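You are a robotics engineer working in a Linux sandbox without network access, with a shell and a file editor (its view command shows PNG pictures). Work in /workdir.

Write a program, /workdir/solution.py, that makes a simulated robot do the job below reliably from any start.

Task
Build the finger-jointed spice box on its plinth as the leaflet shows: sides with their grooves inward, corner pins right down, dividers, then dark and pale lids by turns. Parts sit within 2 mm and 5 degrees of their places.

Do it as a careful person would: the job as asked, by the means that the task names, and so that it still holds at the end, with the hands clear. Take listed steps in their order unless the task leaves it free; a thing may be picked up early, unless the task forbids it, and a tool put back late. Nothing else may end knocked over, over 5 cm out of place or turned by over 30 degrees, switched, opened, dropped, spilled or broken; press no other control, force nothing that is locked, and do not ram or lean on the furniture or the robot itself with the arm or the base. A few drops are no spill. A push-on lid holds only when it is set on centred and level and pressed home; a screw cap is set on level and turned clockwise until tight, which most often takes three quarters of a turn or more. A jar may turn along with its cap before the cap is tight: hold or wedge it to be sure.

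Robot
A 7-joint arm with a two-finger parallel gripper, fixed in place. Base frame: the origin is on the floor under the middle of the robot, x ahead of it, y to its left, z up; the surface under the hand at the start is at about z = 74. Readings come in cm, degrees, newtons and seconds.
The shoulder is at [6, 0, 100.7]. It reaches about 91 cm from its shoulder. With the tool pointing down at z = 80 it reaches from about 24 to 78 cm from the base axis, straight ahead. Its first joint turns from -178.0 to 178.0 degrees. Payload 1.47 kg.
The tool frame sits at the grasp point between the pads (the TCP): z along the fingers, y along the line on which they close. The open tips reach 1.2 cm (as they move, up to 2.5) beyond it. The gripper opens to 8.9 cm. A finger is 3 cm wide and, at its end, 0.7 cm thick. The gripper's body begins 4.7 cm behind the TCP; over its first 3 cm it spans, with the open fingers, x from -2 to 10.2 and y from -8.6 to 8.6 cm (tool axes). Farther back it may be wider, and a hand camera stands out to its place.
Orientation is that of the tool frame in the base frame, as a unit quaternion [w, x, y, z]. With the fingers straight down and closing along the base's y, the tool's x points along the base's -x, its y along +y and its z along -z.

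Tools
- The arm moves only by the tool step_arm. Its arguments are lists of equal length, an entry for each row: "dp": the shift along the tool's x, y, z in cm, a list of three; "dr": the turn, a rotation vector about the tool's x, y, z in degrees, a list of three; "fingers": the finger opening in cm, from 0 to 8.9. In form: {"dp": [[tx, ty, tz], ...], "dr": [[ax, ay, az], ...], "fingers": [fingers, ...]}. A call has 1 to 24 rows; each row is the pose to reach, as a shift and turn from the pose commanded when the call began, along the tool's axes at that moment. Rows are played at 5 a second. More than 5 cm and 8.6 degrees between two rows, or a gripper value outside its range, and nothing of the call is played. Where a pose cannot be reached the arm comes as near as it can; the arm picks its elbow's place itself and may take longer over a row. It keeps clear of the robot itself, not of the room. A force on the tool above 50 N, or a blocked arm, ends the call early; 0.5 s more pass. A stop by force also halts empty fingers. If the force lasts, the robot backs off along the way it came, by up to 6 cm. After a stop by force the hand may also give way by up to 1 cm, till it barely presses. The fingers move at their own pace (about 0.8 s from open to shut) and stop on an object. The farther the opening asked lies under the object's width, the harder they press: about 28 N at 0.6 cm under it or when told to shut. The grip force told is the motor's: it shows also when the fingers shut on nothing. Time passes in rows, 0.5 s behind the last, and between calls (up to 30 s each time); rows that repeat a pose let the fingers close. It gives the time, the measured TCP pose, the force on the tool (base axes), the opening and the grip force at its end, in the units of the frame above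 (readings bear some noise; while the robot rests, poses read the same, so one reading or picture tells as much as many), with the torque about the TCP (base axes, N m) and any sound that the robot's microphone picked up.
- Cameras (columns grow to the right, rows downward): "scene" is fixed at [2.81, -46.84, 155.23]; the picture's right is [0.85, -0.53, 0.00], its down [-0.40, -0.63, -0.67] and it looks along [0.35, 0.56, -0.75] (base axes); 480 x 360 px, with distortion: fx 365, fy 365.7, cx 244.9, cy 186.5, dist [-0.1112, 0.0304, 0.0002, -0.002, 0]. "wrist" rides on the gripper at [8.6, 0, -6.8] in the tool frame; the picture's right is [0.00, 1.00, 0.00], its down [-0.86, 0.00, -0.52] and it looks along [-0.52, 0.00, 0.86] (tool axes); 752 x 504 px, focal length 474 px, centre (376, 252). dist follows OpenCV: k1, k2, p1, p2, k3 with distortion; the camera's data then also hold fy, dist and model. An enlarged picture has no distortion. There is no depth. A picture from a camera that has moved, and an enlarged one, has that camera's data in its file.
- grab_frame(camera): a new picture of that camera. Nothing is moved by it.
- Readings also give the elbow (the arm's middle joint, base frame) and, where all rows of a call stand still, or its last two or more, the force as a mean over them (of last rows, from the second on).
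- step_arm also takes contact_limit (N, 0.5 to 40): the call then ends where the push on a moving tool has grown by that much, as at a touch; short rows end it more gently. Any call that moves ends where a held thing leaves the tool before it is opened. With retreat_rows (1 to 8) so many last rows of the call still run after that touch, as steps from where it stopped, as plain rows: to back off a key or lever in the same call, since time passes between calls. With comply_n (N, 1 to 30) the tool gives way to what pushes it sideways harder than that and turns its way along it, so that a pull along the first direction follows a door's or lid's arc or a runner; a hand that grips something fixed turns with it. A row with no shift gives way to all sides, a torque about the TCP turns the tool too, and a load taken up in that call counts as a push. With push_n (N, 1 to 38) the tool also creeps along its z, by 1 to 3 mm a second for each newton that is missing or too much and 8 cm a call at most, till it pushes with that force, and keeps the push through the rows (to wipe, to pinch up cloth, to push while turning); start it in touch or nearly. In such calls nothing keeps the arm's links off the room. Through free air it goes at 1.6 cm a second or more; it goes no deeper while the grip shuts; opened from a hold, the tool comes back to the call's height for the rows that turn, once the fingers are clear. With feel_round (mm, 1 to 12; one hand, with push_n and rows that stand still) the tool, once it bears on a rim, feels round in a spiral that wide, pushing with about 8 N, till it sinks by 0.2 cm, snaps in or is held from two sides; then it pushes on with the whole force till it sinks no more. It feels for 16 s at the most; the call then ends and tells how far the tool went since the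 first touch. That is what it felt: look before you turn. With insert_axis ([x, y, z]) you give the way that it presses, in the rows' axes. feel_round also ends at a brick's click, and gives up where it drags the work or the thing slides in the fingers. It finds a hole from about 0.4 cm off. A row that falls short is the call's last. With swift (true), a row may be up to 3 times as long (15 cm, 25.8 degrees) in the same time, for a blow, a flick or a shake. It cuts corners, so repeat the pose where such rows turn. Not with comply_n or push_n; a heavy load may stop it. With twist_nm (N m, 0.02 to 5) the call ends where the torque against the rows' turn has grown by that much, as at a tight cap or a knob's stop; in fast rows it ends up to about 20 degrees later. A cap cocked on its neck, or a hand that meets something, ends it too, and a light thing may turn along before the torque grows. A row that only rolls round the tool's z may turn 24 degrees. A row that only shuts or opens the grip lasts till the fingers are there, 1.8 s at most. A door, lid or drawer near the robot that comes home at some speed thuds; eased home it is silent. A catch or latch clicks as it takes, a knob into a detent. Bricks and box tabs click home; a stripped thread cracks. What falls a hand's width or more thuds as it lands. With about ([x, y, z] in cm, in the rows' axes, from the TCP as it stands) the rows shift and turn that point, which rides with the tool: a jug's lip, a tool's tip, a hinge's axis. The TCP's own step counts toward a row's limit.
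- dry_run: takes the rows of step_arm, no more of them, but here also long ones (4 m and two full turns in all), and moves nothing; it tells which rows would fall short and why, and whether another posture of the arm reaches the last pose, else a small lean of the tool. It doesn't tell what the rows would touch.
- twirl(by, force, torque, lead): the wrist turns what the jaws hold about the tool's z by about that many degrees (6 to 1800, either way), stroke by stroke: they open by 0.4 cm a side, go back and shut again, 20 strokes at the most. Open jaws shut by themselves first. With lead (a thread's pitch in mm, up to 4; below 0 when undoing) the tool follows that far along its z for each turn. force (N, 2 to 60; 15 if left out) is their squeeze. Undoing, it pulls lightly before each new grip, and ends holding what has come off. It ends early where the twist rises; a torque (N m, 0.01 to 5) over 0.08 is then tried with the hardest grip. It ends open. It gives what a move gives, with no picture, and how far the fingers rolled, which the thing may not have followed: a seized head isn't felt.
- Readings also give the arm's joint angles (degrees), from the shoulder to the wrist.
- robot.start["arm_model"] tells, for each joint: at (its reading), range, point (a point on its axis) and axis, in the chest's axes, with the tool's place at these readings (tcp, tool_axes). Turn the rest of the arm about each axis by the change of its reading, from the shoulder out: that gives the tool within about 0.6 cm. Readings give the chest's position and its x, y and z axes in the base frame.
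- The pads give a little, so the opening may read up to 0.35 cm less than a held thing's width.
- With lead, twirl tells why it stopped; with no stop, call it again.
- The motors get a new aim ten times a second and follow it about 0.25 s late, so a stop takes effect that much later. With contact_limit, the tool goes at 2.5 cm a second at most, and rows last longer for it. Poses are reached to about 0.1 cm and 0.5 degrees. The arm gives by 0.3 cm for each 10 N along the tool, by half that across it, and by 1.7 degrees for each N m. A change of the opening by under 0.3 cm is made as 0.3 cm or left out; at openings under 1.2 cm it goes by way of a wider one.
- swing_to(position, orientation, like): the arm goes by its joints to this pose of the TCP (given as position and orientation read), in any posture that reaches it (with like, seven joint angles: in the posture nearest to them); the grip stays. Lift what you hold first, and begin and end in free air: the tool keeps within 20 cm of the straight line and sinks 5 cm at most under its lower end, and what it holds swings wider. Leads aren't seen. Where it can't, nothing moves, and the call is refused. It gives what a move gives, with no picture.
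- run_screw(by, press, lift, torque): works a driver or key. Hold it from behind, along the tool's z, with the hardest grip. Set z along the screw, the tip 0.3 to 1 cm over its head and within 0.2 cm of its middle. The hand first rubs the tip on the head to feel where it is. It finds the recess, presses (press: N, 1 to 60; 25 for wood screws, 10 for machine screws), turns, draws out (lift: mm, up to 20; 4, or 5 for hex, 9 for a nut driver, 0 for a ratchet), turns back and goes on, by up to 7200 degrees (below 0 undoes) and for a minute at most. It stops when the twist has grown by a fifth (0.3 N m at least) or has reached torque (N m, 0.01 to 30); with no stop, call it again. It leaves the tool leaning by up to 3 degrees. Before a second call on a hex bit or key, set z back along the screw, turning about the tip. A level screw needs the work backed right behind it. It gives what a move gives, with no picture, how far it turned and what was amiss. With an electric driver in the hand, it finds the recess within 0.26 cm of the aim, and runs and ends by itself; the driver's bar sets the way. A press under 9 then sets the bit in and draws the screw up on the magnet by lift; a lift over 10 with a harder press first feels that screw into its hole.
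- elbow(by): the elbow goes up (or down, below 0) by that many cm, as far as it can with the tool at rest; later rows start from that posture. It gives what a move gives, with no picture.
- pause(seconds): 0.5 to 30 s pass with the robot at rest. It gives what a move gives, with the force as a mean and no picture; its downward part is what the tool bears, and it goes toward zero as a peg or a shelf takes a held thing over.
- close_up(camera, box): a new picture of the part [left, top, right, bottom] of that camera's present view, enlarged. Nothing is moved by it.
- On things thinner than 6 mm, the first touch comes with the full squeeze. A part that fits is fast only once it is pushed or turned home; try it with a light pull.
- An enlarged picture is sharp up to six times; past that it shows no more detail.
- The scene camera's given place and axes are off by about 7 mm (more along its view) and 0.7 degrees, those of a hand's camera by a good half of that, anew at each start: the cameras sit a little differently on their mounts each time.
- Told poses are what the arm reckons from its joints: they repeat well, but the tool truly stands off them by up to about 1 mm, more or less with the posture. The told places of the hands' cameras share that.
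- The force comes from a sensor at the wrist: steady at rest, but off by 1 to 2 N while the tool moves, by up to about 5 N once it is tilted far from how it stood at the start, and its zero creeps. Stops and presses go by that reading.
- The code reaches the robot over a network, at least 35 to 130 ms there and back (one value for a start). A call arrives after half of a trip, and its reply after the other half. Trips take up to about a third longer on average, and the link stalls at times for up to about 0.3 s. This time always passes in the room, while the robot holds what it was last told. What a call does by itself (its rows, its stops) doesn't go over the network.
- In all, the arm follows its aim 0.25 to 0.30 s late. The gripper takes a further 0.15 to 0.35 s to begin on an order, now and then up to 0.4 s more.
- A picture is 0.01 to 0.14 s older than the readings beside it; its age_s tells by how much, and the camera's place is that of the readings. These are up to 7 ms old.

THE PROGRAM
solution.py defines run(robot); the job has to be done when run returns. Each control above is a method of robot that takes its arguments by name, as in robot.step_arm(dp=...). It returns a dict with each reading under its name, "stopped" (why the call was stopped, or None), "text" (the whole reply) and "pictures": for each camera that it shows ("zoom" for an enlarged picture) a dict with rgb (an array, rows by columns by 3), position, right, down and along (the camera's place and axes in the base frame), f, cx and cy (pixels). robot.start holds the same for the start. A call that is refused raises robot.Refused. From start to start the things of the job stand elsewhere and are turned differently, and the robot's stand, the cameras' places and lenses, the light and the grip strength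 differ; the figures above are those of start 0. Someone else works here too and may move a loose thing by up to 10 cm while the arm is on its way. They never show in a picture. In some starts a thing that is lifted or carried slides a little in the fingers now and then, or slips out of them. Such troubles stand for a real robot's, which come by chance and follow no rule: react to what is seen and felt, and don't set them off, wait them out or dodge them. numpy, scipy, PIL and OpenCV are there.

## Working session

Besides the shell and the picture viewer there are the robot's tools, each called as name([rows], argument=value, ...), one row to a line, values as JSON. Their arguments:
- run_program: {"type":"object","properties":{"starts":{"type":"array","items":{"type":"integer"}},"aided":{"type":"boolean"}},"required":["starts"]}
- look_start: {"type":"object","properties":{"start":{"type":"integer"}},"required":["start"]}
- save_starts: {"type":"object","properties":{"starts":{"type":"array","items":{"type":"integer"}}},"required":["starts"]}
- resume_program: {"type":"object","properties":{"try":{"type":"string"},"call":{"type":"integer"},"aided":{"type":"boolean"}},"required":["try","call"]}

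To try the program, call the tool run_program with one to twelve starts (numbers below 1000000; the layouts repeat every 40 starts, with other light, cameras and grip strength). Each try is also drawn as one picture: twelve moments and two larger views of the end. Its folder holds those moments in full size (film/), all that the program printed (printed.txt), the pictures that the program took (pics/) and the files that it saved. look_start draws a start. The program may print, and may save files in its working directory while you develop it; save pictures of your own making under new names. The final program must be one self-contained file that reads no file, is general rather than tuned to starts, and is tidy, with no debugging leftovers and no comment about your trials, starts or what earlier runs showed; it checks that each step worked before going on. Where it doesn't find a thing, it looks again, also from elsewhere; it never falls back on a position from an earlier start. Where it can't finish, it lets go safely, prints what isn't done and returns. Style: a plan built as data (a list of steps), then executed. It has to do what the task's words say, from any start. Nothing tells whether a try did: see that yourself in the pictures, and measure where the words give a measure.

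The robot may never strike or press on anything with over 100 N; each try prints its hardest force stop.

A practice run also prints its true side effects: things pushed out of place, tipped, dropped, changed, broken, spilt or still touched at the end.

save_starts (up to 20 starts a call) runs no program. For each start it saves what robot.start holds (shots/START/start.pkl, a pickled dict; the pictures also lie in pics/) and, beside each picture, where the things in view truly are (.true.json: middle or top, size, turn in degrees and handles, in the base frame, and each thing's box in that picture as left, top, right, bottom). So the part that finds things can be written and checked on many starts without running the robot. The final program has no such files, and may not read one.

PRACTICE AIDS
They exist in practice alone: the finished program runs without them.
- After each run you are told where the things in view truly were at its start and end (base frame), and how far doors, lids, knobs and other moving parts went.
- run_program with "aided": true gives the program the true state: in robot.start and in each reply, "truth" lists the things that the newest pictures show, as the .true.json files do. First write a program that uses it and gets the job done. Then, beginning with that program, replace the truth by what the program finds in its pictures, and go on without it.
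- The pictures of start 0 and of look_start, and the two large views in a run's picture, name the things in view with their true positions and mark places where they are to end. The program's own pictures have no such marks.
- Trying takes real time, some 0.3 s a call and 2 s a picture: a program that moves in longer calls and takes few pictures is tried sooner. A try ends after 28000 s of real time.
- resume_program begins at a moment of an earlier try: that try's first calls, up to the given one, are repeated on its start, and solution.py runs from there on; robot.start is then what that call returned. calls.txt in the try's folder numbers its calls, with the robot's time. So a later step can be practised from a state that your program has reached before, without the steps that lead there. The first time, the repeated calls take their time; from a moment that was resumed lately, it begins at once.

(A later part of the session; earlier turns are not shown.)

View /workdir/pics/a.png

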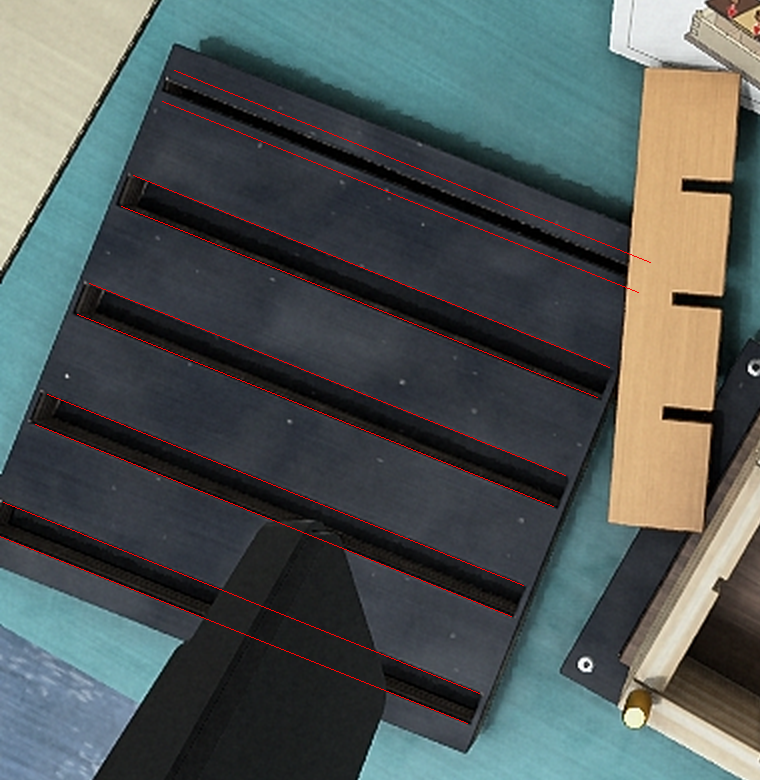

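```bash
cd /workdir && wc -l src/* && cat src/a_geom.py src/b_shapes.py
```

```text
   81 src/a_geom.py
  232 src/b_shapes.py
  229 src/c_fit.py
  219 src/d_find.py
  140 src/e_arm.py
  153 src/f_grasp.py
  223 src/g_survey.py
  349 src/h_job.py
 1626 total
"""Builds the finger-jointed spice box: sides, corner pins, dividers and lids.

Every part is found by fitting a model of its edges to pictures of the hand camera, measured
again in the fingers, put in by feel and checked by sight. Lengths are in cm, angles in degrees.
"""
import itertools
import math
from collections import Counter
from contextlib import suppress
from dataclasses import dataclass, field
from functools import cache, cached_property

import cv2
import numpy as np
from scipy import ndimage
from scipy.spatial.transform import Rotation

UP = np.array([0.0, 0.0, 1.0])


# ---------------------------------------------------------------- poses

def turn(rotvec):
    return Rotation.from_rotvec(rotvec, degrees=True).as_matrix()


def rotvec(matrix):
    return Rotation.from_matrix(matrix).as_rotvec(degrees=True)


def wrap(angle):
    return (angle + 180.0) % 360.0 - 180.0


def heading(vector):
    return math.degrees(math.atan2(vector[1], vector[0]))


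def unit(v):
    return v / np.maximum(np.linalg.norm(v, axis=-1, keepdims=True), 1e-9)


class Pose:
    """A rigid frame: origin p, and axes in the columns of R."""

    def __init__(self, p=(0, 0, 0), R=np.eye(3)):
        self.p, self.R = np.array(p, float), np.array(R, float)

    @classmethod
    def flat(cls, x, y, z, yaw=0.0):
        return cls((x, y, z), turn((0, 0, yaw)))

    def __matmul__(self, other):
        return Pose(self.p + self.R @ other.p, self.R @ other.R)

    def __call__(self, points):
        return np.asarray(points, float) @ self.R.T + self.p

    @property
    def inv(self):
        back = np.linalg.inv(self.R)
        return Pose(-back @ self.p, back)

    @property
    def yaw(self):
        return heading(self.R[:, 0])

    def shifted(self, by):
        return Pose(self.p + by, self.R)

    def about(self, point):
        """The same turn, made about this point and not about the origin."""
        return Pose(point - self.R @ point, self.R)

    def is_near(self, other):
        return np.linalg.norm(self.p - other.p) < 3 and np.linalg.norm(self.R - other.R) < 0.3

    def offset_from(self, other):
        """Shift and turn that lead from other to this pose, in other's axes."""
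        step = other.inv @ self
        return step.p, rotvec(step.R)


# ---------------------------------------------------------------- what the things look like

COLOURS = {                                  # lit from above, in shade, and with glare
    "mat": ((90, 140, 140), (52, 82, 82), (130, 180, 180)),
    "dark": ((42, 43, 46), (18, 16, 14), (66, 68, 78)),
    "walnut": ((131, 106, 87), (95, 76, 62), (160, 132, 111)),
    "pine": ((221, 198, 162), (150, 125, 96), (240, 236, 230)),
    "beech": ((240, 185, 130), (105, 72, 44), (170, 122, 80)),
    "brass": ((131, 107, 39), (60, 50, 20), (170, 140, 60)),
    "blue": ((106, 140, 182), (72, 87, 100), (150, 175, 205)),
}
MATERIALS = list(COLOURS)
DARK = MATERIALS.index("dark")
PALETTE = np.array(list(COLOURS.values()), float)
EDGE, HOLE, FLANK = range(3)
CHAMFER = 0.06


def block(x, y, z):
    """A box from three ranges; a single number stands for a range about zero."""
    spans = [(-s / 2, s / 2) if np.isscalar(s) else s for s in (x, y, z)]
    return np.array(spans, float).T


def surface(box, spacing=1.5):
    """Points spread over the faces of a box."""
    axes = [np.linspace(a, b, 2 + int((b - a) / spacing)) for a, b in box.T]
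    points = np.array(list(itertools.product(*axes)))
    return points[np.isclose(points[:, None], box).any((1, 2))]


class Shape:
    """Solid boxes, which hide things, and points along the edges, which are looked for in pictures.

    An edge point is a row of: place, direction, the normals of its two faces, radius, kind, material.
    """

    def __init__(self):
        self.boxes, self.box_material, self.edges = np.zeros((0, 2, 3)), np.zeros(0, int), np.zeros((0, 15))

    def _edges(self, place, along, a, b, radius, kind, material):
        columns = [np.broadcast_to(v, place.shape) for v in (place, along, a, b)]
        tail = np.broadcast_to([radius, kind, MATERIALS.index(material)], (len(place), 3))
        self.edges = np.vstack([self.edges, np.hstack(columns + [tail])])

    def solid(self, material, boxes):
        self.boxes = np.concatenate([self.boxes, boxes])
        self.box_material = np.append(self.box_material, [MATERIALS.index(material)] * len(boxes))
        return self

    @cached_property
    def corners(self):
        return np.array(list(itertools.product(*zip(self.boxes.min((0, 1)), self.boxes.max((0, 1))))))

    @cached_property
    def middle(self):
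        return self.corners.mean(0)

    @cached_property
    def size(self):
        return np.ptp(self.corners, axis=0)

    def contains(self, points):
        inside = (points[:, None] > self.boxes[:, 0]) & (points[:, None] < self.boxes[:, 1])
        return inside.all(2).any(1)

    def board(self, material, boxes, chamfer=CHAMFER, spacing=0.25):
        """Boxes that join to one piece, with the outer edges of that piece."""
        self.solid(material, boxes)
        axes = np.eye(3)
        for box, k, i, j in itertools.product(boxes, range(3), (0, 1), (0, 1)):
            u, v, length = (k + 1) % 3, (k + 2) % 3, box[1, k] - box[0, k]
            count = max(4, round(length / spacing))
            place = np.zeros((count, 3))
            place[:, k] = box[0, k] + length * (np.arange(count) + 1) / (count + 1)
            place[:, u], place[:, v] = box[i, u], box[j, v]
            a, b = axes[u] * (2 * i - 1), axes[v] * (2 * j - 1)
            covered = [self.contains(place + 0.01 * d) for d in (a + b, a - b, b - a)]
            self._edges(place[~np.any(covered, 0)], axes[k], a, b, chamfer, EDGE, material)
        return self

    def _ring(self, centre, radius, count):
        angle = np.arange(count) * 2 * np.pi / count
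        out = np.column_stack([np.cos(angle), np.sin(angle), np.zeros(count)])
        return np.array(centre) + radius * out, np.cross(UP, out), out

    def holes(self, material, centres, radius):
        for centre in centres:
            place, along, out = self._ring(centre, radius, 24)
            self._edges(place, along, UP, -out, 0.0, HOLE, material)
        return self

    def rod(self, material, radius, low, high, chamfer=0.0, rims=(1,)):
        """An upright cylinder on the shape's axis; rims tells which of its ends are free."""
        self.solid(material, [block(1.6 * radius, 1.6 * radius, (low, high))])
        z = np.arange(low + 0.2, high - 0.15, 0.25)
        for side in (-1, 1):
            self._edges(z[:, None] * UP, side * UP, UP, UP, radius, FLANK, material)
        for end in rims:
            place, along, out = self._ring((0, 0, high if end > 0 else low), radius, 32)
            self._edges(place, along, end * UP, out, chamfer, EDGE, material)
        return self


WALL, HEIGHT, PLY = 1.4, 6.0, 0.5            # thickness and height of a side, thickness of a divider
LENGTH, WIDTH, BAY = 24.3, 13.2, 5.5         # the box from outside, and the pitch of its bays
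GROOVE, GROOVE_DEPTH, JOINT_DEPTH, BORE = 0.62, 0.4, 1.44, 0.362
FLOOR, LEDGE = 0.5, 2.3                      # the raised floor over the ledge, the ledge over the bench
CORNER = np.array([LENGTH - WALL, WIDTH - WALL]) / 2
CORNERS = [(sx * CORNER[0], sy * CORNER[1]) for sx in (1, -1) for sy in (1, -1)]
CROSSINGS = (-BAY, 0.0, BAY)
PIN_LENGTH, PIN_HEAD = 8.5, 1.6
LID_TOP, LID_PLUG, KNOB, KNOB_TOP = 1.3, 0.6, 0.79, 3.25


def between(half, cuts):
    """The stretches of a length that remain between grooves or slots."""
    marks = [-half] + [c + s * GROOVE / 2 for c in cuts for s in (-1, 1)] + [half]
    return list(zip(marks[::2], marks[1::2]))


def side_shape(length, grooves, fingers):
    """x runs along a side, y points out of its grooved face, z up from its foot."""
    half, back = length / 2 - JOINT_DEPTH, WALL / 2 - GROOVE_DEPTH
    boxes = [block(2 * half, (-WALL / 2, back), (0, HEIGHT))]
    boxes += [block(span, (back, WALL / 2), (0, HEIGHT)) for span in between(half, grooves)]
    boxes += [block(span, WALL, z) for z in fingers for span in ((half, length / 2), (-length / 2, -half))]
    bores = [(s * (length - WALL) / 2, 0, fingers[-1][1]) for s in (-1, 1)]
    return Shape().board("pine", boxes).holes("pine", bores, BORE)


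def divider_shape(length, height, slots, slotted, whole):
    boxes = [block(length, PLY, whole)] + [block(span, PLY, slotted) for span in between(length / 2, slots)]
    return Shape().board("beech", boxes)


def pin_shape():
    neck = PIN_LENGTH - PIN_HEAD
    shape = Shape().rod("brass", 0.11, 0, 0.3, rims=(-1,)).rod("brass", 0.285, 0.45, neck, rims=())
    return shape.rod("brass", 0.55, neck, PIN_LENGTH - 0.12, rims=(-1,)).rod("brass", 0.43, PIN_LENGTH - 0.12, PIN_LENGTH)


def lid_shape(material):
    shape = Shape().board(material, [block(10.8, 5.4, (LID_PLUG, LID_TOP))], 0.08)
    shape.solid(material, [block(10.16, 4.76, (0, LID_PLUG))])
    return shape.rod("beech", KNOB, LID_TOP, KNOB_TOP, 0.16)


def plinth_shape():
    """The origin lies on the ledge that the sides stand on, x runs along the box."""
    shape = Shape().board("dark", [block(30.03, 18.98, (-LEDGE, -0.88))], 0.0, 0.5)
    shape.board("walnut", [block(25.5, 14.4, (-0.88, 0))], spacing=0.5)
    shape.edges = shape.edges[shape.edges[:, [8, 11]].max(1) > 0.5]
    shape.solid("walnut", [block(21.4, 10.3, (0, FLOOR))])
    return shape.holes("walnut", [(x, y, 0) for x, y in CORNERS], BORE)


def leaflet_shape():
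    """The room that the leaning leaflet takes up; the origin is the middle of its foot edge."""
    steps = np.arange(0, 27, 3.0)
    return Shape().solid("pine", [block(43.0, (-20.0, -z / 2), (z, z + 3)) for z in steps])


def hand_shape(width):
    """The fingers at this opening, a little oversize, in the tool's frame."""
    tip = finger_tip(width) + 0.1
    tiers = ((3.2, 0.85, tip), (2.6, 1.7, tip - 0.7), (3.2, 3.0, tip - 3.6))
    return Shape().solid("dark", [block(across, sorted((s * width / 2, s * (width / 2 + thick))), (-4.7, end))
                                  for across, thick, end in tiers for s in (-1, 1)])


def finger_tip(width):
    """How far the fingers reach beyond the grasp point; they swing on an arc."""
    return 2.63 - 0.0255 * (width - 1.85) ** 2


SHAPES = {
    "long side": side_shape(LENGTH, CROSSINGS, ((0, 1.16), (2.44, 3.56), (4.84, HEIGHT))),
    "short side": side_shape(WIDTH, (0.0,), ((1.24, 2.36), (3.64, 4.76))),
    "long divider": divider_shape(22.1, 4.7, CROSSINGS, (2.3, 4.7), (0, 2.3)),
    "cross divider": divider_shape(11.0, 5.5, (0.0,), (0, 2.4), (2.4, 5.5)),
    "pin": pin_shape(),
    "dark lid": lid_shape("walnut"),
    "pale lid": lid_shape("pine"),
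    "plinth": plinth_shape(),
    "leaflet": leaflet_shape(),
    "bench": Shape().solid("mat", [block(400.0, 400.0, (-10.0, 0.0))]),
    "rack": Shape().solid("dark", [block(27.0, 5.7, (-0.4, 1.4))]),         # a stand's share for one part
    "small rack": Shape().solid("dark", [block(13.2, 4.8, (-0.4, 1.4))]),
    "pin block": Shape().solid("dark", [block(4.2, 4.2, (-0.6, 3.0))]),
    "mat": Shape(),
    "robot": Shape().solid("pine", [block(15.0, 15.0, (-30.0, 8.0))]),
}


@dataclass(eq=False)
class Body:
    kind: str
    pose: Pose
    shape: Shape = None
    riders: list = field(default_factory=list)      # the bodies that move with it
    stand: "Body" = None                            # where a part stood at first

    def __post_init__(self):
        self.shape = self.shape or SHAPES[self.kind]

    def put(self, pose):
        for rider in self.riders:
            rider.pose = pose @ self.pose.inv @ rider.pose
        self.pose = pose

    @property
    def middle(self):
        return self.pose(self.shape.middle)

    def distance_from(self, pose):
        """How far its farthest corner is from where it would be at that pose."""
        return np.linalg.norm(self.pose(self.shape.corners) - pose(self.shape.corners), axis=1).max()


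def clearance(points, bodies):
    """The least distance from the points to the bodies, if that is small; below zero inside them."""
    least = 9.0
    for body in bodies:
        local = (points - body.pose.p) @ body.pose.R
        local = local[(np.abs(local - body.shape.middle) < body.shape.size / 2 + 3).all(1), None]
        if len(local):
            outside = np.maximum(body.shape.boxes[:, 0] - local, local - body.shape.boxes[:, 1])
            least = (np.linalg.norm(np.maximum(outside, 0), axis=2) + np.minimum(outside.max(2), 0)).min(initial=least)
    return least
```

```bash
cd /workdir && cat src/e_arm.py src/f_grasp.py
```

```text
# ---------------------------------------------------------------- the arm

SHOULDER = np.array([6.0, 0.0, 100.7])
WRIST_BACK, WRIST_ASIDE, ARM_SPAN = 24.7, 7.6, 64.9
DOWN = np.diag([-1.0, 1.0, -1.0])
WIDE_OPEN = 8.9
GIVE = np.array([0.015, 0.015, 0.03])       # cm for each newton along the tool's axes
PLUMB = -31.0                               # the lean at which the hand camera looks straight down


class Trouble(Exception):
    """Something did not go as it should; the step is taken up again."""


def pointing(yaw, lean=0.0):
    """The tool's axes when the camera looks along yaw; a lean below zero lifts the camera."""
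    return turn((0, 0, yaw)) @ turn((0, -lean, 0)) @ DOWN


def bearing(pose):
    """The hand's yaw from the arm's direction. The last joint has its stop near 0 and 360."""
    return (heading(pose.R[:, 1]) - 90 - heading(pose.p - SHOULDER)) % 360


def spare_reach(pose):
    axis = pose.R[:, 2]
    wrist = pose.p - WRIST_BACK * axis - SHOULDER
    return ARM_SPAN - math.hypot(wrist @ axis, np.linalg.norm(np.cross(wrist, axis)) - WRIST_ASIDE)


def within_reach(pose, spare):
    """The pose, drawn in toward the robot as far as need be."""
    inward = 0.25 * unit((SHOULDER - pose.p) * (1, 1, 0))
    return next((near for near in (pose.shifted(k * inward) for k in range(200)) if spare_reach(near) > spare), pose)


def path(start, end, stride):
    """Poses along a straight line; the hand turns the way that keeps the last joint off its stop."""
    def state(pose):
        level = turn((0, 0, 90 - heading(pose.R[:, 1]))) @ pose.R @ DOWN
        return np.concatenate([pose.p, [bearing(pose)], rotvec(level)])

    first, last = state(start), state(end)
    for count in itertools.count(max(1, math.ceil(np.linalg.norm(end.p - start.p) / stride))):
        poses = [Pose(s[:3], turn((0, 0, s[3] + heading(s[:3] - SHOULDER))) @ turn(s[4:]) @ DOWN)
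                 for s in np.linspace(first, last, count + 1)]
        if all(np.trace(a.R.T @ b.R) > 1 + 2 * math.cos(math.radians(8)) for a, b in zip(poses, poses[1:])):
            return poses[1:]


class Arm:
    """Moves the tool in the base frame, and keeps track of the pose that is commanded."""

    def __init__(self, robot):
        self.robot, self.state = robot, robot.start
        self.aim, self.opening = self.tool, WIDE_OPEN
        self.mount, self.seats = Body("mount", Pose(), Shape()), []

    @property
    def tool(self):
        w, x, y, z = self.state["orientation"]
        return Pose(self.state["position"], Rotation.from_quat((x, y, z, w)).as_matrix())

    @property
    def width(self):
        return self.state["width"]

    @property
    def force(self):
        return np.array(self.state["contact_force"])

    def play(self, poses, **options):
        """Runs through the poses. Returns whether a touch ended it early."""
        for first in range(0, len(poses), 24):
            rows, before = poses[first:first + 24], self.force
            shifts, turns = zip(*(pose.offset_from(self.aim) for pose in rows))
            try:
                self.state = self.robot.step_arm(dp=np.array(shifts).tolist(), dr=np.array(turns).tolist(),
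                                                 fingers=[min(self.opening, WIDE_OPEN)] * len(rows), **options)
            except self.robot.Refused as refusal:
                raise Trouble(str(refusal)) from refusal
            if "heard" in self.state["text"]: log("  SOUND", self.state["text"].split("heard")[1][:40].replace("\n", " "))  #D
            if self.state["stopped"]: log("  STOP", self.state["stopped"][:40], self.force, self.width)  #D
            if "as much as was asked" in (self.state["stopped"] or ""):
                way, tool = unit(rows[-1].p - self.aim.p), self.tool
                pushed = tool.p - tool.R @ (GIVE * (tool.R.T @ (self.force - before)))
                on_line = self.aim.p + way * ((pushed - self.aim.p) @ way)
                self.aim = Pose(on_line if math.dist(on_line, pushed) < 0.1 else pushed, self.aim.R)      # it may have given way
                return True
            if self.state["stopped"] or "out of reach" in self.state["text"]:
                self.aim = self.tool
                raise Trouble(self.state["stopped"] or "a pose was out of reach")
            self.aim = rows[-1]
        return False

    def route(self, stops, stride):
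        """The poses on the way through the stops, ending with a short rest."""
        poses = [self.aim]
        for stop in stops:
            poses += path(poses[-1], stop, stride)
        return poses[1:] + poses[-1:] * 2

    def move(self, *stops, stride=4.5):
        self.play(self.route(stops, stride))

    def wait(self, seconds):
        self.state = self.robot.pause(seconds=seconds)

    def feel(self, goal, stride, limit=5.0):
        """Goes straight toward goal. Returns whether it touched something on the way."""
        return self.play(path(self.aim, goal, stride), contact_limit=limit)

    def grip(self, opening):
        self.opening = opening
        self.play([self.aim])

    def swing(self, pose):
        """Goes to pose in the posture with the elbow up if it can, which also renews the commanded pose."""
        x, y, z, w = Rotation.from_matrix(pose.R).as_quat()
        like = [heading(pose.p - SHOULDER), 0, 0, 110, 0, 70, 180 - bearing(pose)]
        with suppress(self.robot.Refused):
            self.state = self.robot.swing_to(position=pose.p.tolist(), orientation=[w, x, y, z], like=like)
            self.aim = self.tool if self.state["stopped"] else pose
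            log("  swing", self.state["joint angles"], self.state["stopped"], (self.tool.p - pose.p))  #D
        self.move(pose)

    def look(self):
        """A view from the hand camera, whose told place is steadier than the tool's own reading."""
        reply = self.robot.grab_frame(camera="wrist")
        View.truth = reply.get("truth")  #D
        picture = reply["pictures"]["wrist"]
        self.seats.append(self.tool.inv @ camera_of(picture))
        return View(picture, camera_of(picture) @ self.seat.inv, self.width, self.mount)

    @property
    def seat(self):
        """The camera's told place on the tool."""
        return Pose(np.mean([s.p for s in self.seats], 0), Rotation.from_matrix([s.R for s in self.seats]).mean().as_matrix())


# ---------------------------------------------------------------- grasps

FINGER = 3.0                # how wide a finger is
PAD = np.mgrid[-1.5:1.5:31j, 0:1, -3:0:31j].reshape(3, -1).T        # points on a pad, from the middle of its end
PLAY = 1.2                  # how much wider than a part the fingers open
STAND_OFF = 4.0             # how far from a grasp the last look is taken
HOPELESS = 100.0            # the cost of what cannot be done


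@cache
def hand_points(width):
    """Points on the hand's body and on its fingers, in the tool's frame."""
    blocks = ((4.0, 13.0 + width / 2, (-7.7, -2.5)), (7.6, 11.0, (-15.0, -5.5)), ((-6.5, -3.8), 5.0, (-13.0, -7.5)),
              ((6.8, 10.6), 4.0, (-9.0, -4.7)), (11.0, 11.0, (-30.0, -15.0)))
    fingers = hand_shape(width).boxes[:4]
    tips = np.vstack([surface(box, 0.2) for box in fingers[:2]])
    return (np.vstack([surface(block(*ranges), 2.5) for ranges in blocks]),
            np.vstack([surface(box, 0.7) for box in fingers] + [tips[tips[:, 2] == tips[:, 2].max()]]))


@dataclass
class Grasp:
    pose: Pose              # the tool, in the part's frame
    width: float
    cost: float

    def effort(self, pose, obstacles, lift=12.0):
        """How awkward this grasp is on a part at that pose: for tilt, reach, the last joint and room."""
        tool = pose @ self.pose
        tilt, roll = math.degrees(math.acos(-tool.R[2, 2] * 0.9999)), abs(math.degrees(math.asin(tool.R[2, 1] * 0.9999)))
        joint = 180 - abs(bearing(tool) - 180)
        if tilt > 66 or roll > 48 or joint < 10:
            return HOPELESS
        raised = tool.shifted(lift * UP)
        reach = min(spare_reach(tool), spare_reach(raised))
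        if reach < 0.5:
            return HOPELESS
        body, fingers = hand_points(self.width + PLAY)
        room = min(clearance(np.vstack([tool(body), raised(body)]), obstacles), 2.5 + 12 * clearance(tool(fingers), obstacles))
        if room < 0.3:
            return HOPELESS
        return (5 * max(3 - reach, 0) + max(60 - joint, 0) ** 2 / 150 + (180 - joint) / 200
                + 3 * max(2.5 - room, 0) ** 2 + (tilt / 30) ** 2 + (roll / 15) ** 2)


@dataclass
class Ridge:
    """A stretch of a part that the fingers can straddle. Its frame has x along it and z out of the part."""
    frame: Pose
    width: float            # between the pads
    depth: float            # how far down over it the fingers go
    half: float = 0.0       # how far along it they may sit

    def grasps(self, shape, leans, turns, shares):
        for lean, yaw, shift in itertools.product(leans, turns, {self.half * share for share in shares}):
            axes = pointing(yaw, lean)
            pad = (PAD + finger_tip(self.width) * UP) @ axes.T
            level = pad[:, 2].min() + self.depth
            x, y, _ = pad[pad[:, 2] < level].mean(0)
            pose = self.frame @ Pose((shift - x, -y, -level), axes)
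            if clearance(pose(hand_points(self.width)[0]), [Body("part", Pose(), shape)]) > 0:
                yield Grasp(pose, self.width, abs(lean) / 10 + abs(shift) / 1.5)


def board_ridges(length, thickness, height):
    """A board's top edge and foot edge, and its two faces."""
    def frame(roll, out):
        return Pose(UP * height / 2, turn((roll, 0, 0))) @ Pose(UP * out)

    return ([Ridge(frame(roll, height / 2), thickness, 2.4, length / 2 - 2.5) for roll in (0, 180)]
            + [Ridge(frame(roll, thickness / 2), height, thickness - 0.08, length / 2 - 2.5) for roll in (90, -90)])


@dataclass
class Handling:
    """How a kind of part is held and put in."""
    ridges: list            # it is put in by the first one
    turns: tuple            # the ways that the hand may stand to that one
    twins: list             # the turns about its middle that leave it looking the same
    entry: float            # how far over its seat it may first touch
    guides: tuple = ()      # the kinds of part that its two ends are lined up with
    touch: float = 3.5      # the force that tells that it has missed the way in
    probes: int = 1         # in how many steps it enters; that force is read at rest after each
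    home: float = 1.3       # from this far over its seat it is let go and pressed home
    lowest: float = -1.2    # how far the fingers may take it
    pressed: float = -0.8   # how far they may press it; a load on a lid would wedge the sides apart
    freedom: tuple = ()     # what the camera can tell of how it lies in the fingers


def side_handling(length, guides):
    return Handling(board_ridges(length - 2 * JOINT_DEPTH, WALL, HEIGHT), (0, 180), [(0, 0, 0), (0, 180, 0)], HEIGHT, guides,
                    freedom=(0.04, 0.05, 0.04, 0.05, 0.2, 0.1))


def divider_handling(length, height, guides, **depths):
    return Handling(board_ridges(length, PLY, height), (0, 180), HALF_TURN, HEIGHT - FLOOR, guides, 1.2, 7, **depths)


LONG, SHORT = ("long side",), ("short side",)
HALF_TURN = [(0, 0, 0), (0, 0, 180)]
PIN_RIDGES = [Ridge(Pose(UP * PIN_LENGTH), 1.1, 1.3), Ridge(Pose((0.55, 0, 7.7), turn((0, 90, 0))), 1.1, 1.02),
              Ridge(Pose((0.285, 0, 3.3), turn((0, 90, 0))), 0.57, 0.55, 1.8)]
LID_RIDGES = [Ridge(Pose(UP * KNOB_TOP), 2 * KNOB, 1.65), Ridge(Pose(R=turn((180, 0, 0))), 5.4, 1.4, 3.0)]
LID = Handling(LID_RIDGES, tuple(range(0, 360, 15)), HALF_TURN, LID_TOP, 2 * LONG, home=0.35, lowest=0.1, pressed=0.1,
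               freedom=(0.04, 0.05, 0.04, 0.05, 0.2, 3))
HANDLING = {
    "long side": side_handling(LENGTH, ()),
    "short side": side_handling(WIDTH, 2 * LONG),
    "pin": Handling(PIN_RIDGES, (0,), [(0, 0, a) for a in range(0, 360, 30)], PIN_LENGTH - PIN_HEAD, LONG + SHORT, 12.0, lowest=0.15),
    "long divider": divider_handling(22.1, 4.7, 2 * SHORT),
    "cross divider": divider_handling(11.0, 5.5, 2 * LONG, home=2.1, lowest=1.85),
    "dark lid": LID,
    "pale lid": LID,
}


@dataclass
class Move:
    cost: float
    part: Body
    pose: Pose              # the part's pose, or the twin of it that the grasp is meant for
    grasp: Grasp
    goal: Pose              # a seat in the plinth's frame if the move is final, else a rest
    final: bool


def twins(kind, pose):
    return [pose @ Pose(R=turn(twin)).about(SHAPES[kind].middle) for twin in HANDLING[kind].twins]


@cache
def seating_grasps(kind):
    handling = HANDLING[kind]
    return list(handling.ridges[0].grasps(SHAPES[kind], range(0, -51, -10), handling.turns, (0, -0.32, 0.32, -0.64, 0.64)))


@cache
def all_grasps(kind):
    return [grasp for ridge in HANDLING[kind].ridges
            for grasp in ridge.grasps(SHAPES[kind], range(-60, 61, 15), (0, 180), (0, -0.5, 0.5, -1, 1))]


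def on_end(kind, stand):
    """The poses in which a part can stand on one end in a slot, to be taken by another face."""
    shape, poses = SHAPES[kind], []
    roll, middle = (90, (0, 0, LID_TOP / 2)) if kind.endswith("lid") else (0, shape.middle)
    spare = (stand.shape.size[0] - 2.2) / 2 - 3.5
    for end, yaw, x in itertools.product((-90, 90), (0, 180), (-spare, 0, spare)):
        axes = turn((0, 0, yaw)) @ turn((0, end, 0)) @ turn((roll, 0, 0))
        poses.append(stand.pose @ Pose((x, 0, shape.size[0] / 2), axes) @ Pose(-np.array(middle)))
    return poses
```

```bash
cd /workdir && cat src/g_survey.py
```

```text
# ---------------------------------------------------------------- the plan

@dataclass(eq=False)
class Step:
    name: str
    kind: str
    seat: Pose              # in the plinth's frame: x to the robot's left, y toward the robot
    method: str             # the method of Builder that puts the part there


PLAN = [
    Step("far long side", "long side", Pose.flat(0, -CORNER[1], 0, 0), "slide_in"),
    Step("near long side", "long side", Pose.flat(0, CORNER[1], 0, 180), "slide_in"),
    Step("left short side", "short side", Pose.flat(CORNER[0], 0, 0, 90), "slide_in"),
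    Step("right short side", "short side", Pose.flat(-CORNER[0], 0, 0, -90), "slide_in"),
    *(Step(f"corner pin {n}", "pin", Pose.flat(x, y, HEIGHT + PIN_HEAD - PIN_LENGTH), "lower_in")
      for n, (x, y) in enumerate(CORNERS, 1)),
    Step("long divider", "long divider", Pose.flat(0, 0, FLOOR), "lower_in"),
    *(Step(f"cross divider {n}", "cross divider", Pose.flat(x, 0, FLOOR, 90), "lower_in")
      for n, x in enumerate((0.0, BAY, -BAY), 1)),
    *(Step(f"{kind} on bay {n}", kind, Pose.flat((2.5 - n) * BAY, 0, HEIGHT - LID_PLUG, 90), "lower_in")
      for n, kind in enumerate(("dark lid", "pale lid") * 2, 1)),
]


# ---------------------------------------------------------------- knowing where things are

OVERVIEW, CLOSE = 48.0, 30.0        # how far off the camera is to search and to measure
HEADROOM = 2.0                      # how high things are carried over others
SEARCH_PLACES = [(34, 0), (-28, 4), (-28, -12), (-20, 12), (34, 8), (-38, -18), (0, 4), (24, -10), (-42, 4), (44, -4)]


class Survey:
    """What is known of the workplace, and the looking that keeps it true."""

    def __init__(self, robot):
        self.arm = Arm(robot)
        self.bench = 74.0
        self.plinth = None                  # its riders are the parts in the box
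        self.home = self.datum = None       # the plinth's pose, and what that reads as from straight above
        self.fixtures = [Body("robot", Pose(SHOULDER))]
        self.stands = {kind: [] for kind in HANDLING}
        self.loose = []                     # the parts that are waiting, where they were seen
        self.lost = []                      # the parts that have to be found again, where they are likeliest
        self.part = self.hold = None        # the part in hand, and its pose in the tool's frame

    @property
    def scene(self):
        stands = [stand for each in self.stands.values() for stand in each if stand.kind != "mat"]
        return [self.plinth] + self.plinth.riders + self.fixtures + stands + self.loose

    def obstacles(self, but=None):
        return [body for body in self.scene if body is not but] + [Body("bench", Pose(self.bench * UP))]

    # ------------------------------------------------------------ moving about

    def raised(self, tool):
        """The tool's pose, lifted till the hand and what it holds are over all parts."""
        tops = [body.pose(body.shape.corners)[:, 2].max() for body in self.loose + self.lost + self.plinth.riders]
        points = np.vstack(hand_points(WIDE_OPEN / 2) + ((self.hold(self.part.shape.corners),) if self.part else ()))
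        lift = max(tops + [self.bench + 9.5]) + HEADROOM - tool(points)[:, 2].min()
        return within_reach(tool.shifted(UP * max(lift, 0)), 0.5)

    def rise(self):
        pose = self.raised(self.arm.aim)
        if pose.p[2] > self.arm.aim.p[2] + 0.1:
            self.arm.move(pose, stride=3.0)

    def travel(self, goal):
        """Goes to the nearest free pose over goal, passing in front of the leaflet."""
        def in_front(pose):
            return [pose.shifted(-self.home.R[:, 1] * y) for y in [self.home.inv(pose.p)[1]] if y < -2]

        self.rise()
        end = self.raised(goal)
        self.arm.play([self.raised(pose) for pose in self.arm.route([*in_front(self.arm.aim), *in_front(end), end], 4.2)])

    def viewpoint(self, at, distance, yaw, lean=PLUMB):
        """The tool pose from which the camera looks at a point."""
        seat, axes = self.arm.seat, pointing(yaw, lean)
        return Pose(at - axes @ (seat.p + distance * seat.R[:, 2]), axes)

    def overview(self, at, yaw):
        arm = self.arm
        arm.opening = WIDE_OPEN
        arm.move(within_reach(arm.aim.shifted(UP * max(self.bench + OVERVIEW - 11 - arm.aim.p[2], 0)), 2))
        arm.swing(within_reach(self.viewpoint((at[0], at[1], self.bench), OVERVIEW, yaw), 3))
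        return arm.look()

    def view_from_above(self):
        """A view of the box that is always taken in the same posture."""
        pose = self.viewpoint(self.home((0, 1.5, HEIGHT)), 25, self.home.yaw + 90)
        self.arm.opening = WIDE_OPEN
        self.travel(pose)
        self.arm.swing(pose)
        return self.arm.look()

    def views_around(self, at):
        """Three views of a point, from directions that are as far apart as the room allows."""
        poses = [self.viewpoint(at, CLOSE, yaw, lean) for yaw in range(0, 360, 20) for lean in (0, -15, -45, -60)]
        hand, obstacles = Grasp(Pose(), WIDE_OPEN - PLAY, 0), self.obstacles()
        costs = np.array([hand.effort(pose, obstacles, 0) for pose in poses])
        ways, chosen = np.array([pose.R @ self.arm.seat.R[:, 2] for pose in poses]), [-UP]
        views = []
        for _ in range(3):
            best = np.argmax(np.linalg.norm(ways[:, None] - chosen, axis=2).min(1) - costs / 40)
            if costs[best] < HOPELESS:
                chosen.append(ways[best])
                self.travel(poses[best])
                self.arm.swing(self.arm.aim)
                views.append(self.arm.look())
        return views

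    # ------------------------------------------------------------ the plinth and the leaflet

    def find_plinth(self):
        self.arm.look()
        for azimuth in (35, 0, 70, -35, 105, -70):
            view = self.overview(SHOULDER + turn((0, 0, azimuth)) @ (46, 0, 0), azimuth + 180)
            for hint in spot(view, self.bench + LEDGE, LOOKS["plinth"][0].patches, np.arange(0, 180, 6), 1):
                view = self.overview(hint.p, heading(SHOULDER - hint.p))
                for plinth in sightings("plinth", view, self.bench, [], 1):
                    plinth.pose = plinth.pose @ Pose.flat(0, 0, 0, 180 * (plinth.pose.inv(SHOULDER)[1] < 0))
                    self.plinth = plinth
                    return view
        raise Trouble("the plinth is nowhere to be seen")

    def find_leaflet(self):
        plinth = self.plinth.pose
        for aside in (0, 12, -12):
            view = self.overview(plinth((aside, -12, 0)), plinth.yaw + 90)
            for pose in spot(view, self.bench, LEAFLET_FOOT, plinth.yaw + np.arange(-24, 25, 2), 1):
                self.fixtures[1:] = [Body("leaflet", pose)]
                return view
        raise Trouble("the leaflet is nowhere to be seen")

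    def calibrate(self):
        """Measures the plinth from all round, and with it how the camera truly sits on the hand."""
        for farther in (0, 3, 6):
            self.arm.mount.pose = Pose()
            views = [self.find_plinth(), self.find_leaflet()]
            plinth = self.plinth.pose
            for yaw, lean, distance in ((90, PLUMB, 26), (0, 0, 26), (180, 0, 26), (180, PLUMB, 26), (90, -5, 24)):
                self.arm.move(within_reach(self.viewpoint(plinth.p, distance + farther, plinth.yaw + yaw, lean), 0.5))
                views.append(self.arm.look())
            support = fit_mount(self.arm.mount, self.plinth, views)
            log("calibrated", ps(self.plinth.pose), ps(self.arm.mount.pose), support)  #D
            if support > 0.8:
                break
        else:
            raise Trouble("the plinth could not be measured")
        self.home, self.bench = self.plinth.pose, self.plinth.pose.p[2] - LEDGE
        fit({self.plinth: (0.2, 0.2, 0.2, 0, 0, 0.3)}, [self.view_from_above()], (), (5, 3, 2, 2))
        self.datum = self.plinth.pose

    # ------------------------------------------------------------ the parts

    def wanted(self):
        """How many parts of each kind are yet to be found."""
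        return Counter(step.kind for step in PLAN) - Counter(body.kind for body in self.loose + self.plinth.riders)

    def search(self, kinds):
        """Looks over the bench till all parts of these kinds are found: first as they stand, then in any attitude."""
        for thorough, (x, y) in itertools.product((False, True), SEARCH_PLACES):
            if not any(self.wanted()[kind] for kind in kinds):
                break
            view = self.overview(self.home((x, y, 0)), self.home.yaw + 90)
            keep(view, "search", [], self.scene)  #D
            for kind, count in self.wanted().items():
                if thorough:
                    self.examine(kind, view, view.camera.p)
                    continue
                for part in sightings(kind, view, self.bench, self.scene, count):
                    if kind.endswith("side"):
                        face_grooves(part, view)
                    self.loose.append(part)
                    self.stands[kind].append(part.stand)
                    log("found", part.kind, part.pose.p, round(part.pose.yaw, 1))  #D

    def find_again(self, part):
        """Looks for a part round the place where it was last. It is forgotten if it is not there."""
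        for aside in ((0, 0, 0), (8, 8, 0), (-8, 8, 0)):
            at = part.middle + self.home.R @ aside
            if self.examine(part.kind, self.overview(at, heading(SHOULDER - at)), part.middle, part.pose):
                break
        self.lost.remove(part)

    def examine(self, kind, top, near, likely=None):
        """Looks all round the patches of a part's colour in the view top, till one proves to be the part."""
        shape = SHAPES[kind]
        material, least = shape.box_material[0], 0.3 if kind == "pin" else 2.0
        clue = Clues(top, material, self.scene)
        lines = list(zip(clue.patches(self.bench, least), clue.patches(self.bench + 9, least)))
        lines = sorted(lines, key=lambda line: np.linalg.norm(line[0] - near))[:2]
        if likely:
            lines.insert(bool(lines and np.linalg.norm((lines[0][0] - near)[:2]) < 12), (near - 2 * UP, near + 6 * UP))
        for low, high in lines:
            at = 0.75 * low + 0.25 * high
            views = [top] + self.views_around(at + UP * max(near[2] - at[2], 0) * bool(likely))
            keep_all(views, "examine", kind, (low, high), likely, self)  #D
            part = identify(kind, views, self.scene, Body("bench", Pose(self.bench * UP)), (low, high), likely)
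            if part:
                log("found again", kind, ps(part.pose))  #D
                self.loose.append(part)
                return True
        return False

    def sight(self, part, views, reaches):
        """Measures a loose part anew. Returns whether it is still there."""
        support, pose = refit(part, Pose(part.middle), (0.3, 0.3, 0.1, 0.3, 0.3, 1), [np.zeros(3)], views, self.scene, reaches)
        log("  sight", round(support, 2), *pose.offset_from(part.pose))  #D
        if support > PROOF.get(part.kind, 0.65):
            part.pose = pose
        keep(views[-1], "sight", [part], self.scene)  #D
        return part.pose is pose

    def lose(self, part):
        for group in (self.loose, self.plinth.riders):
            if part in group:
                group.remove(part)
        self.lost.append(part)
```

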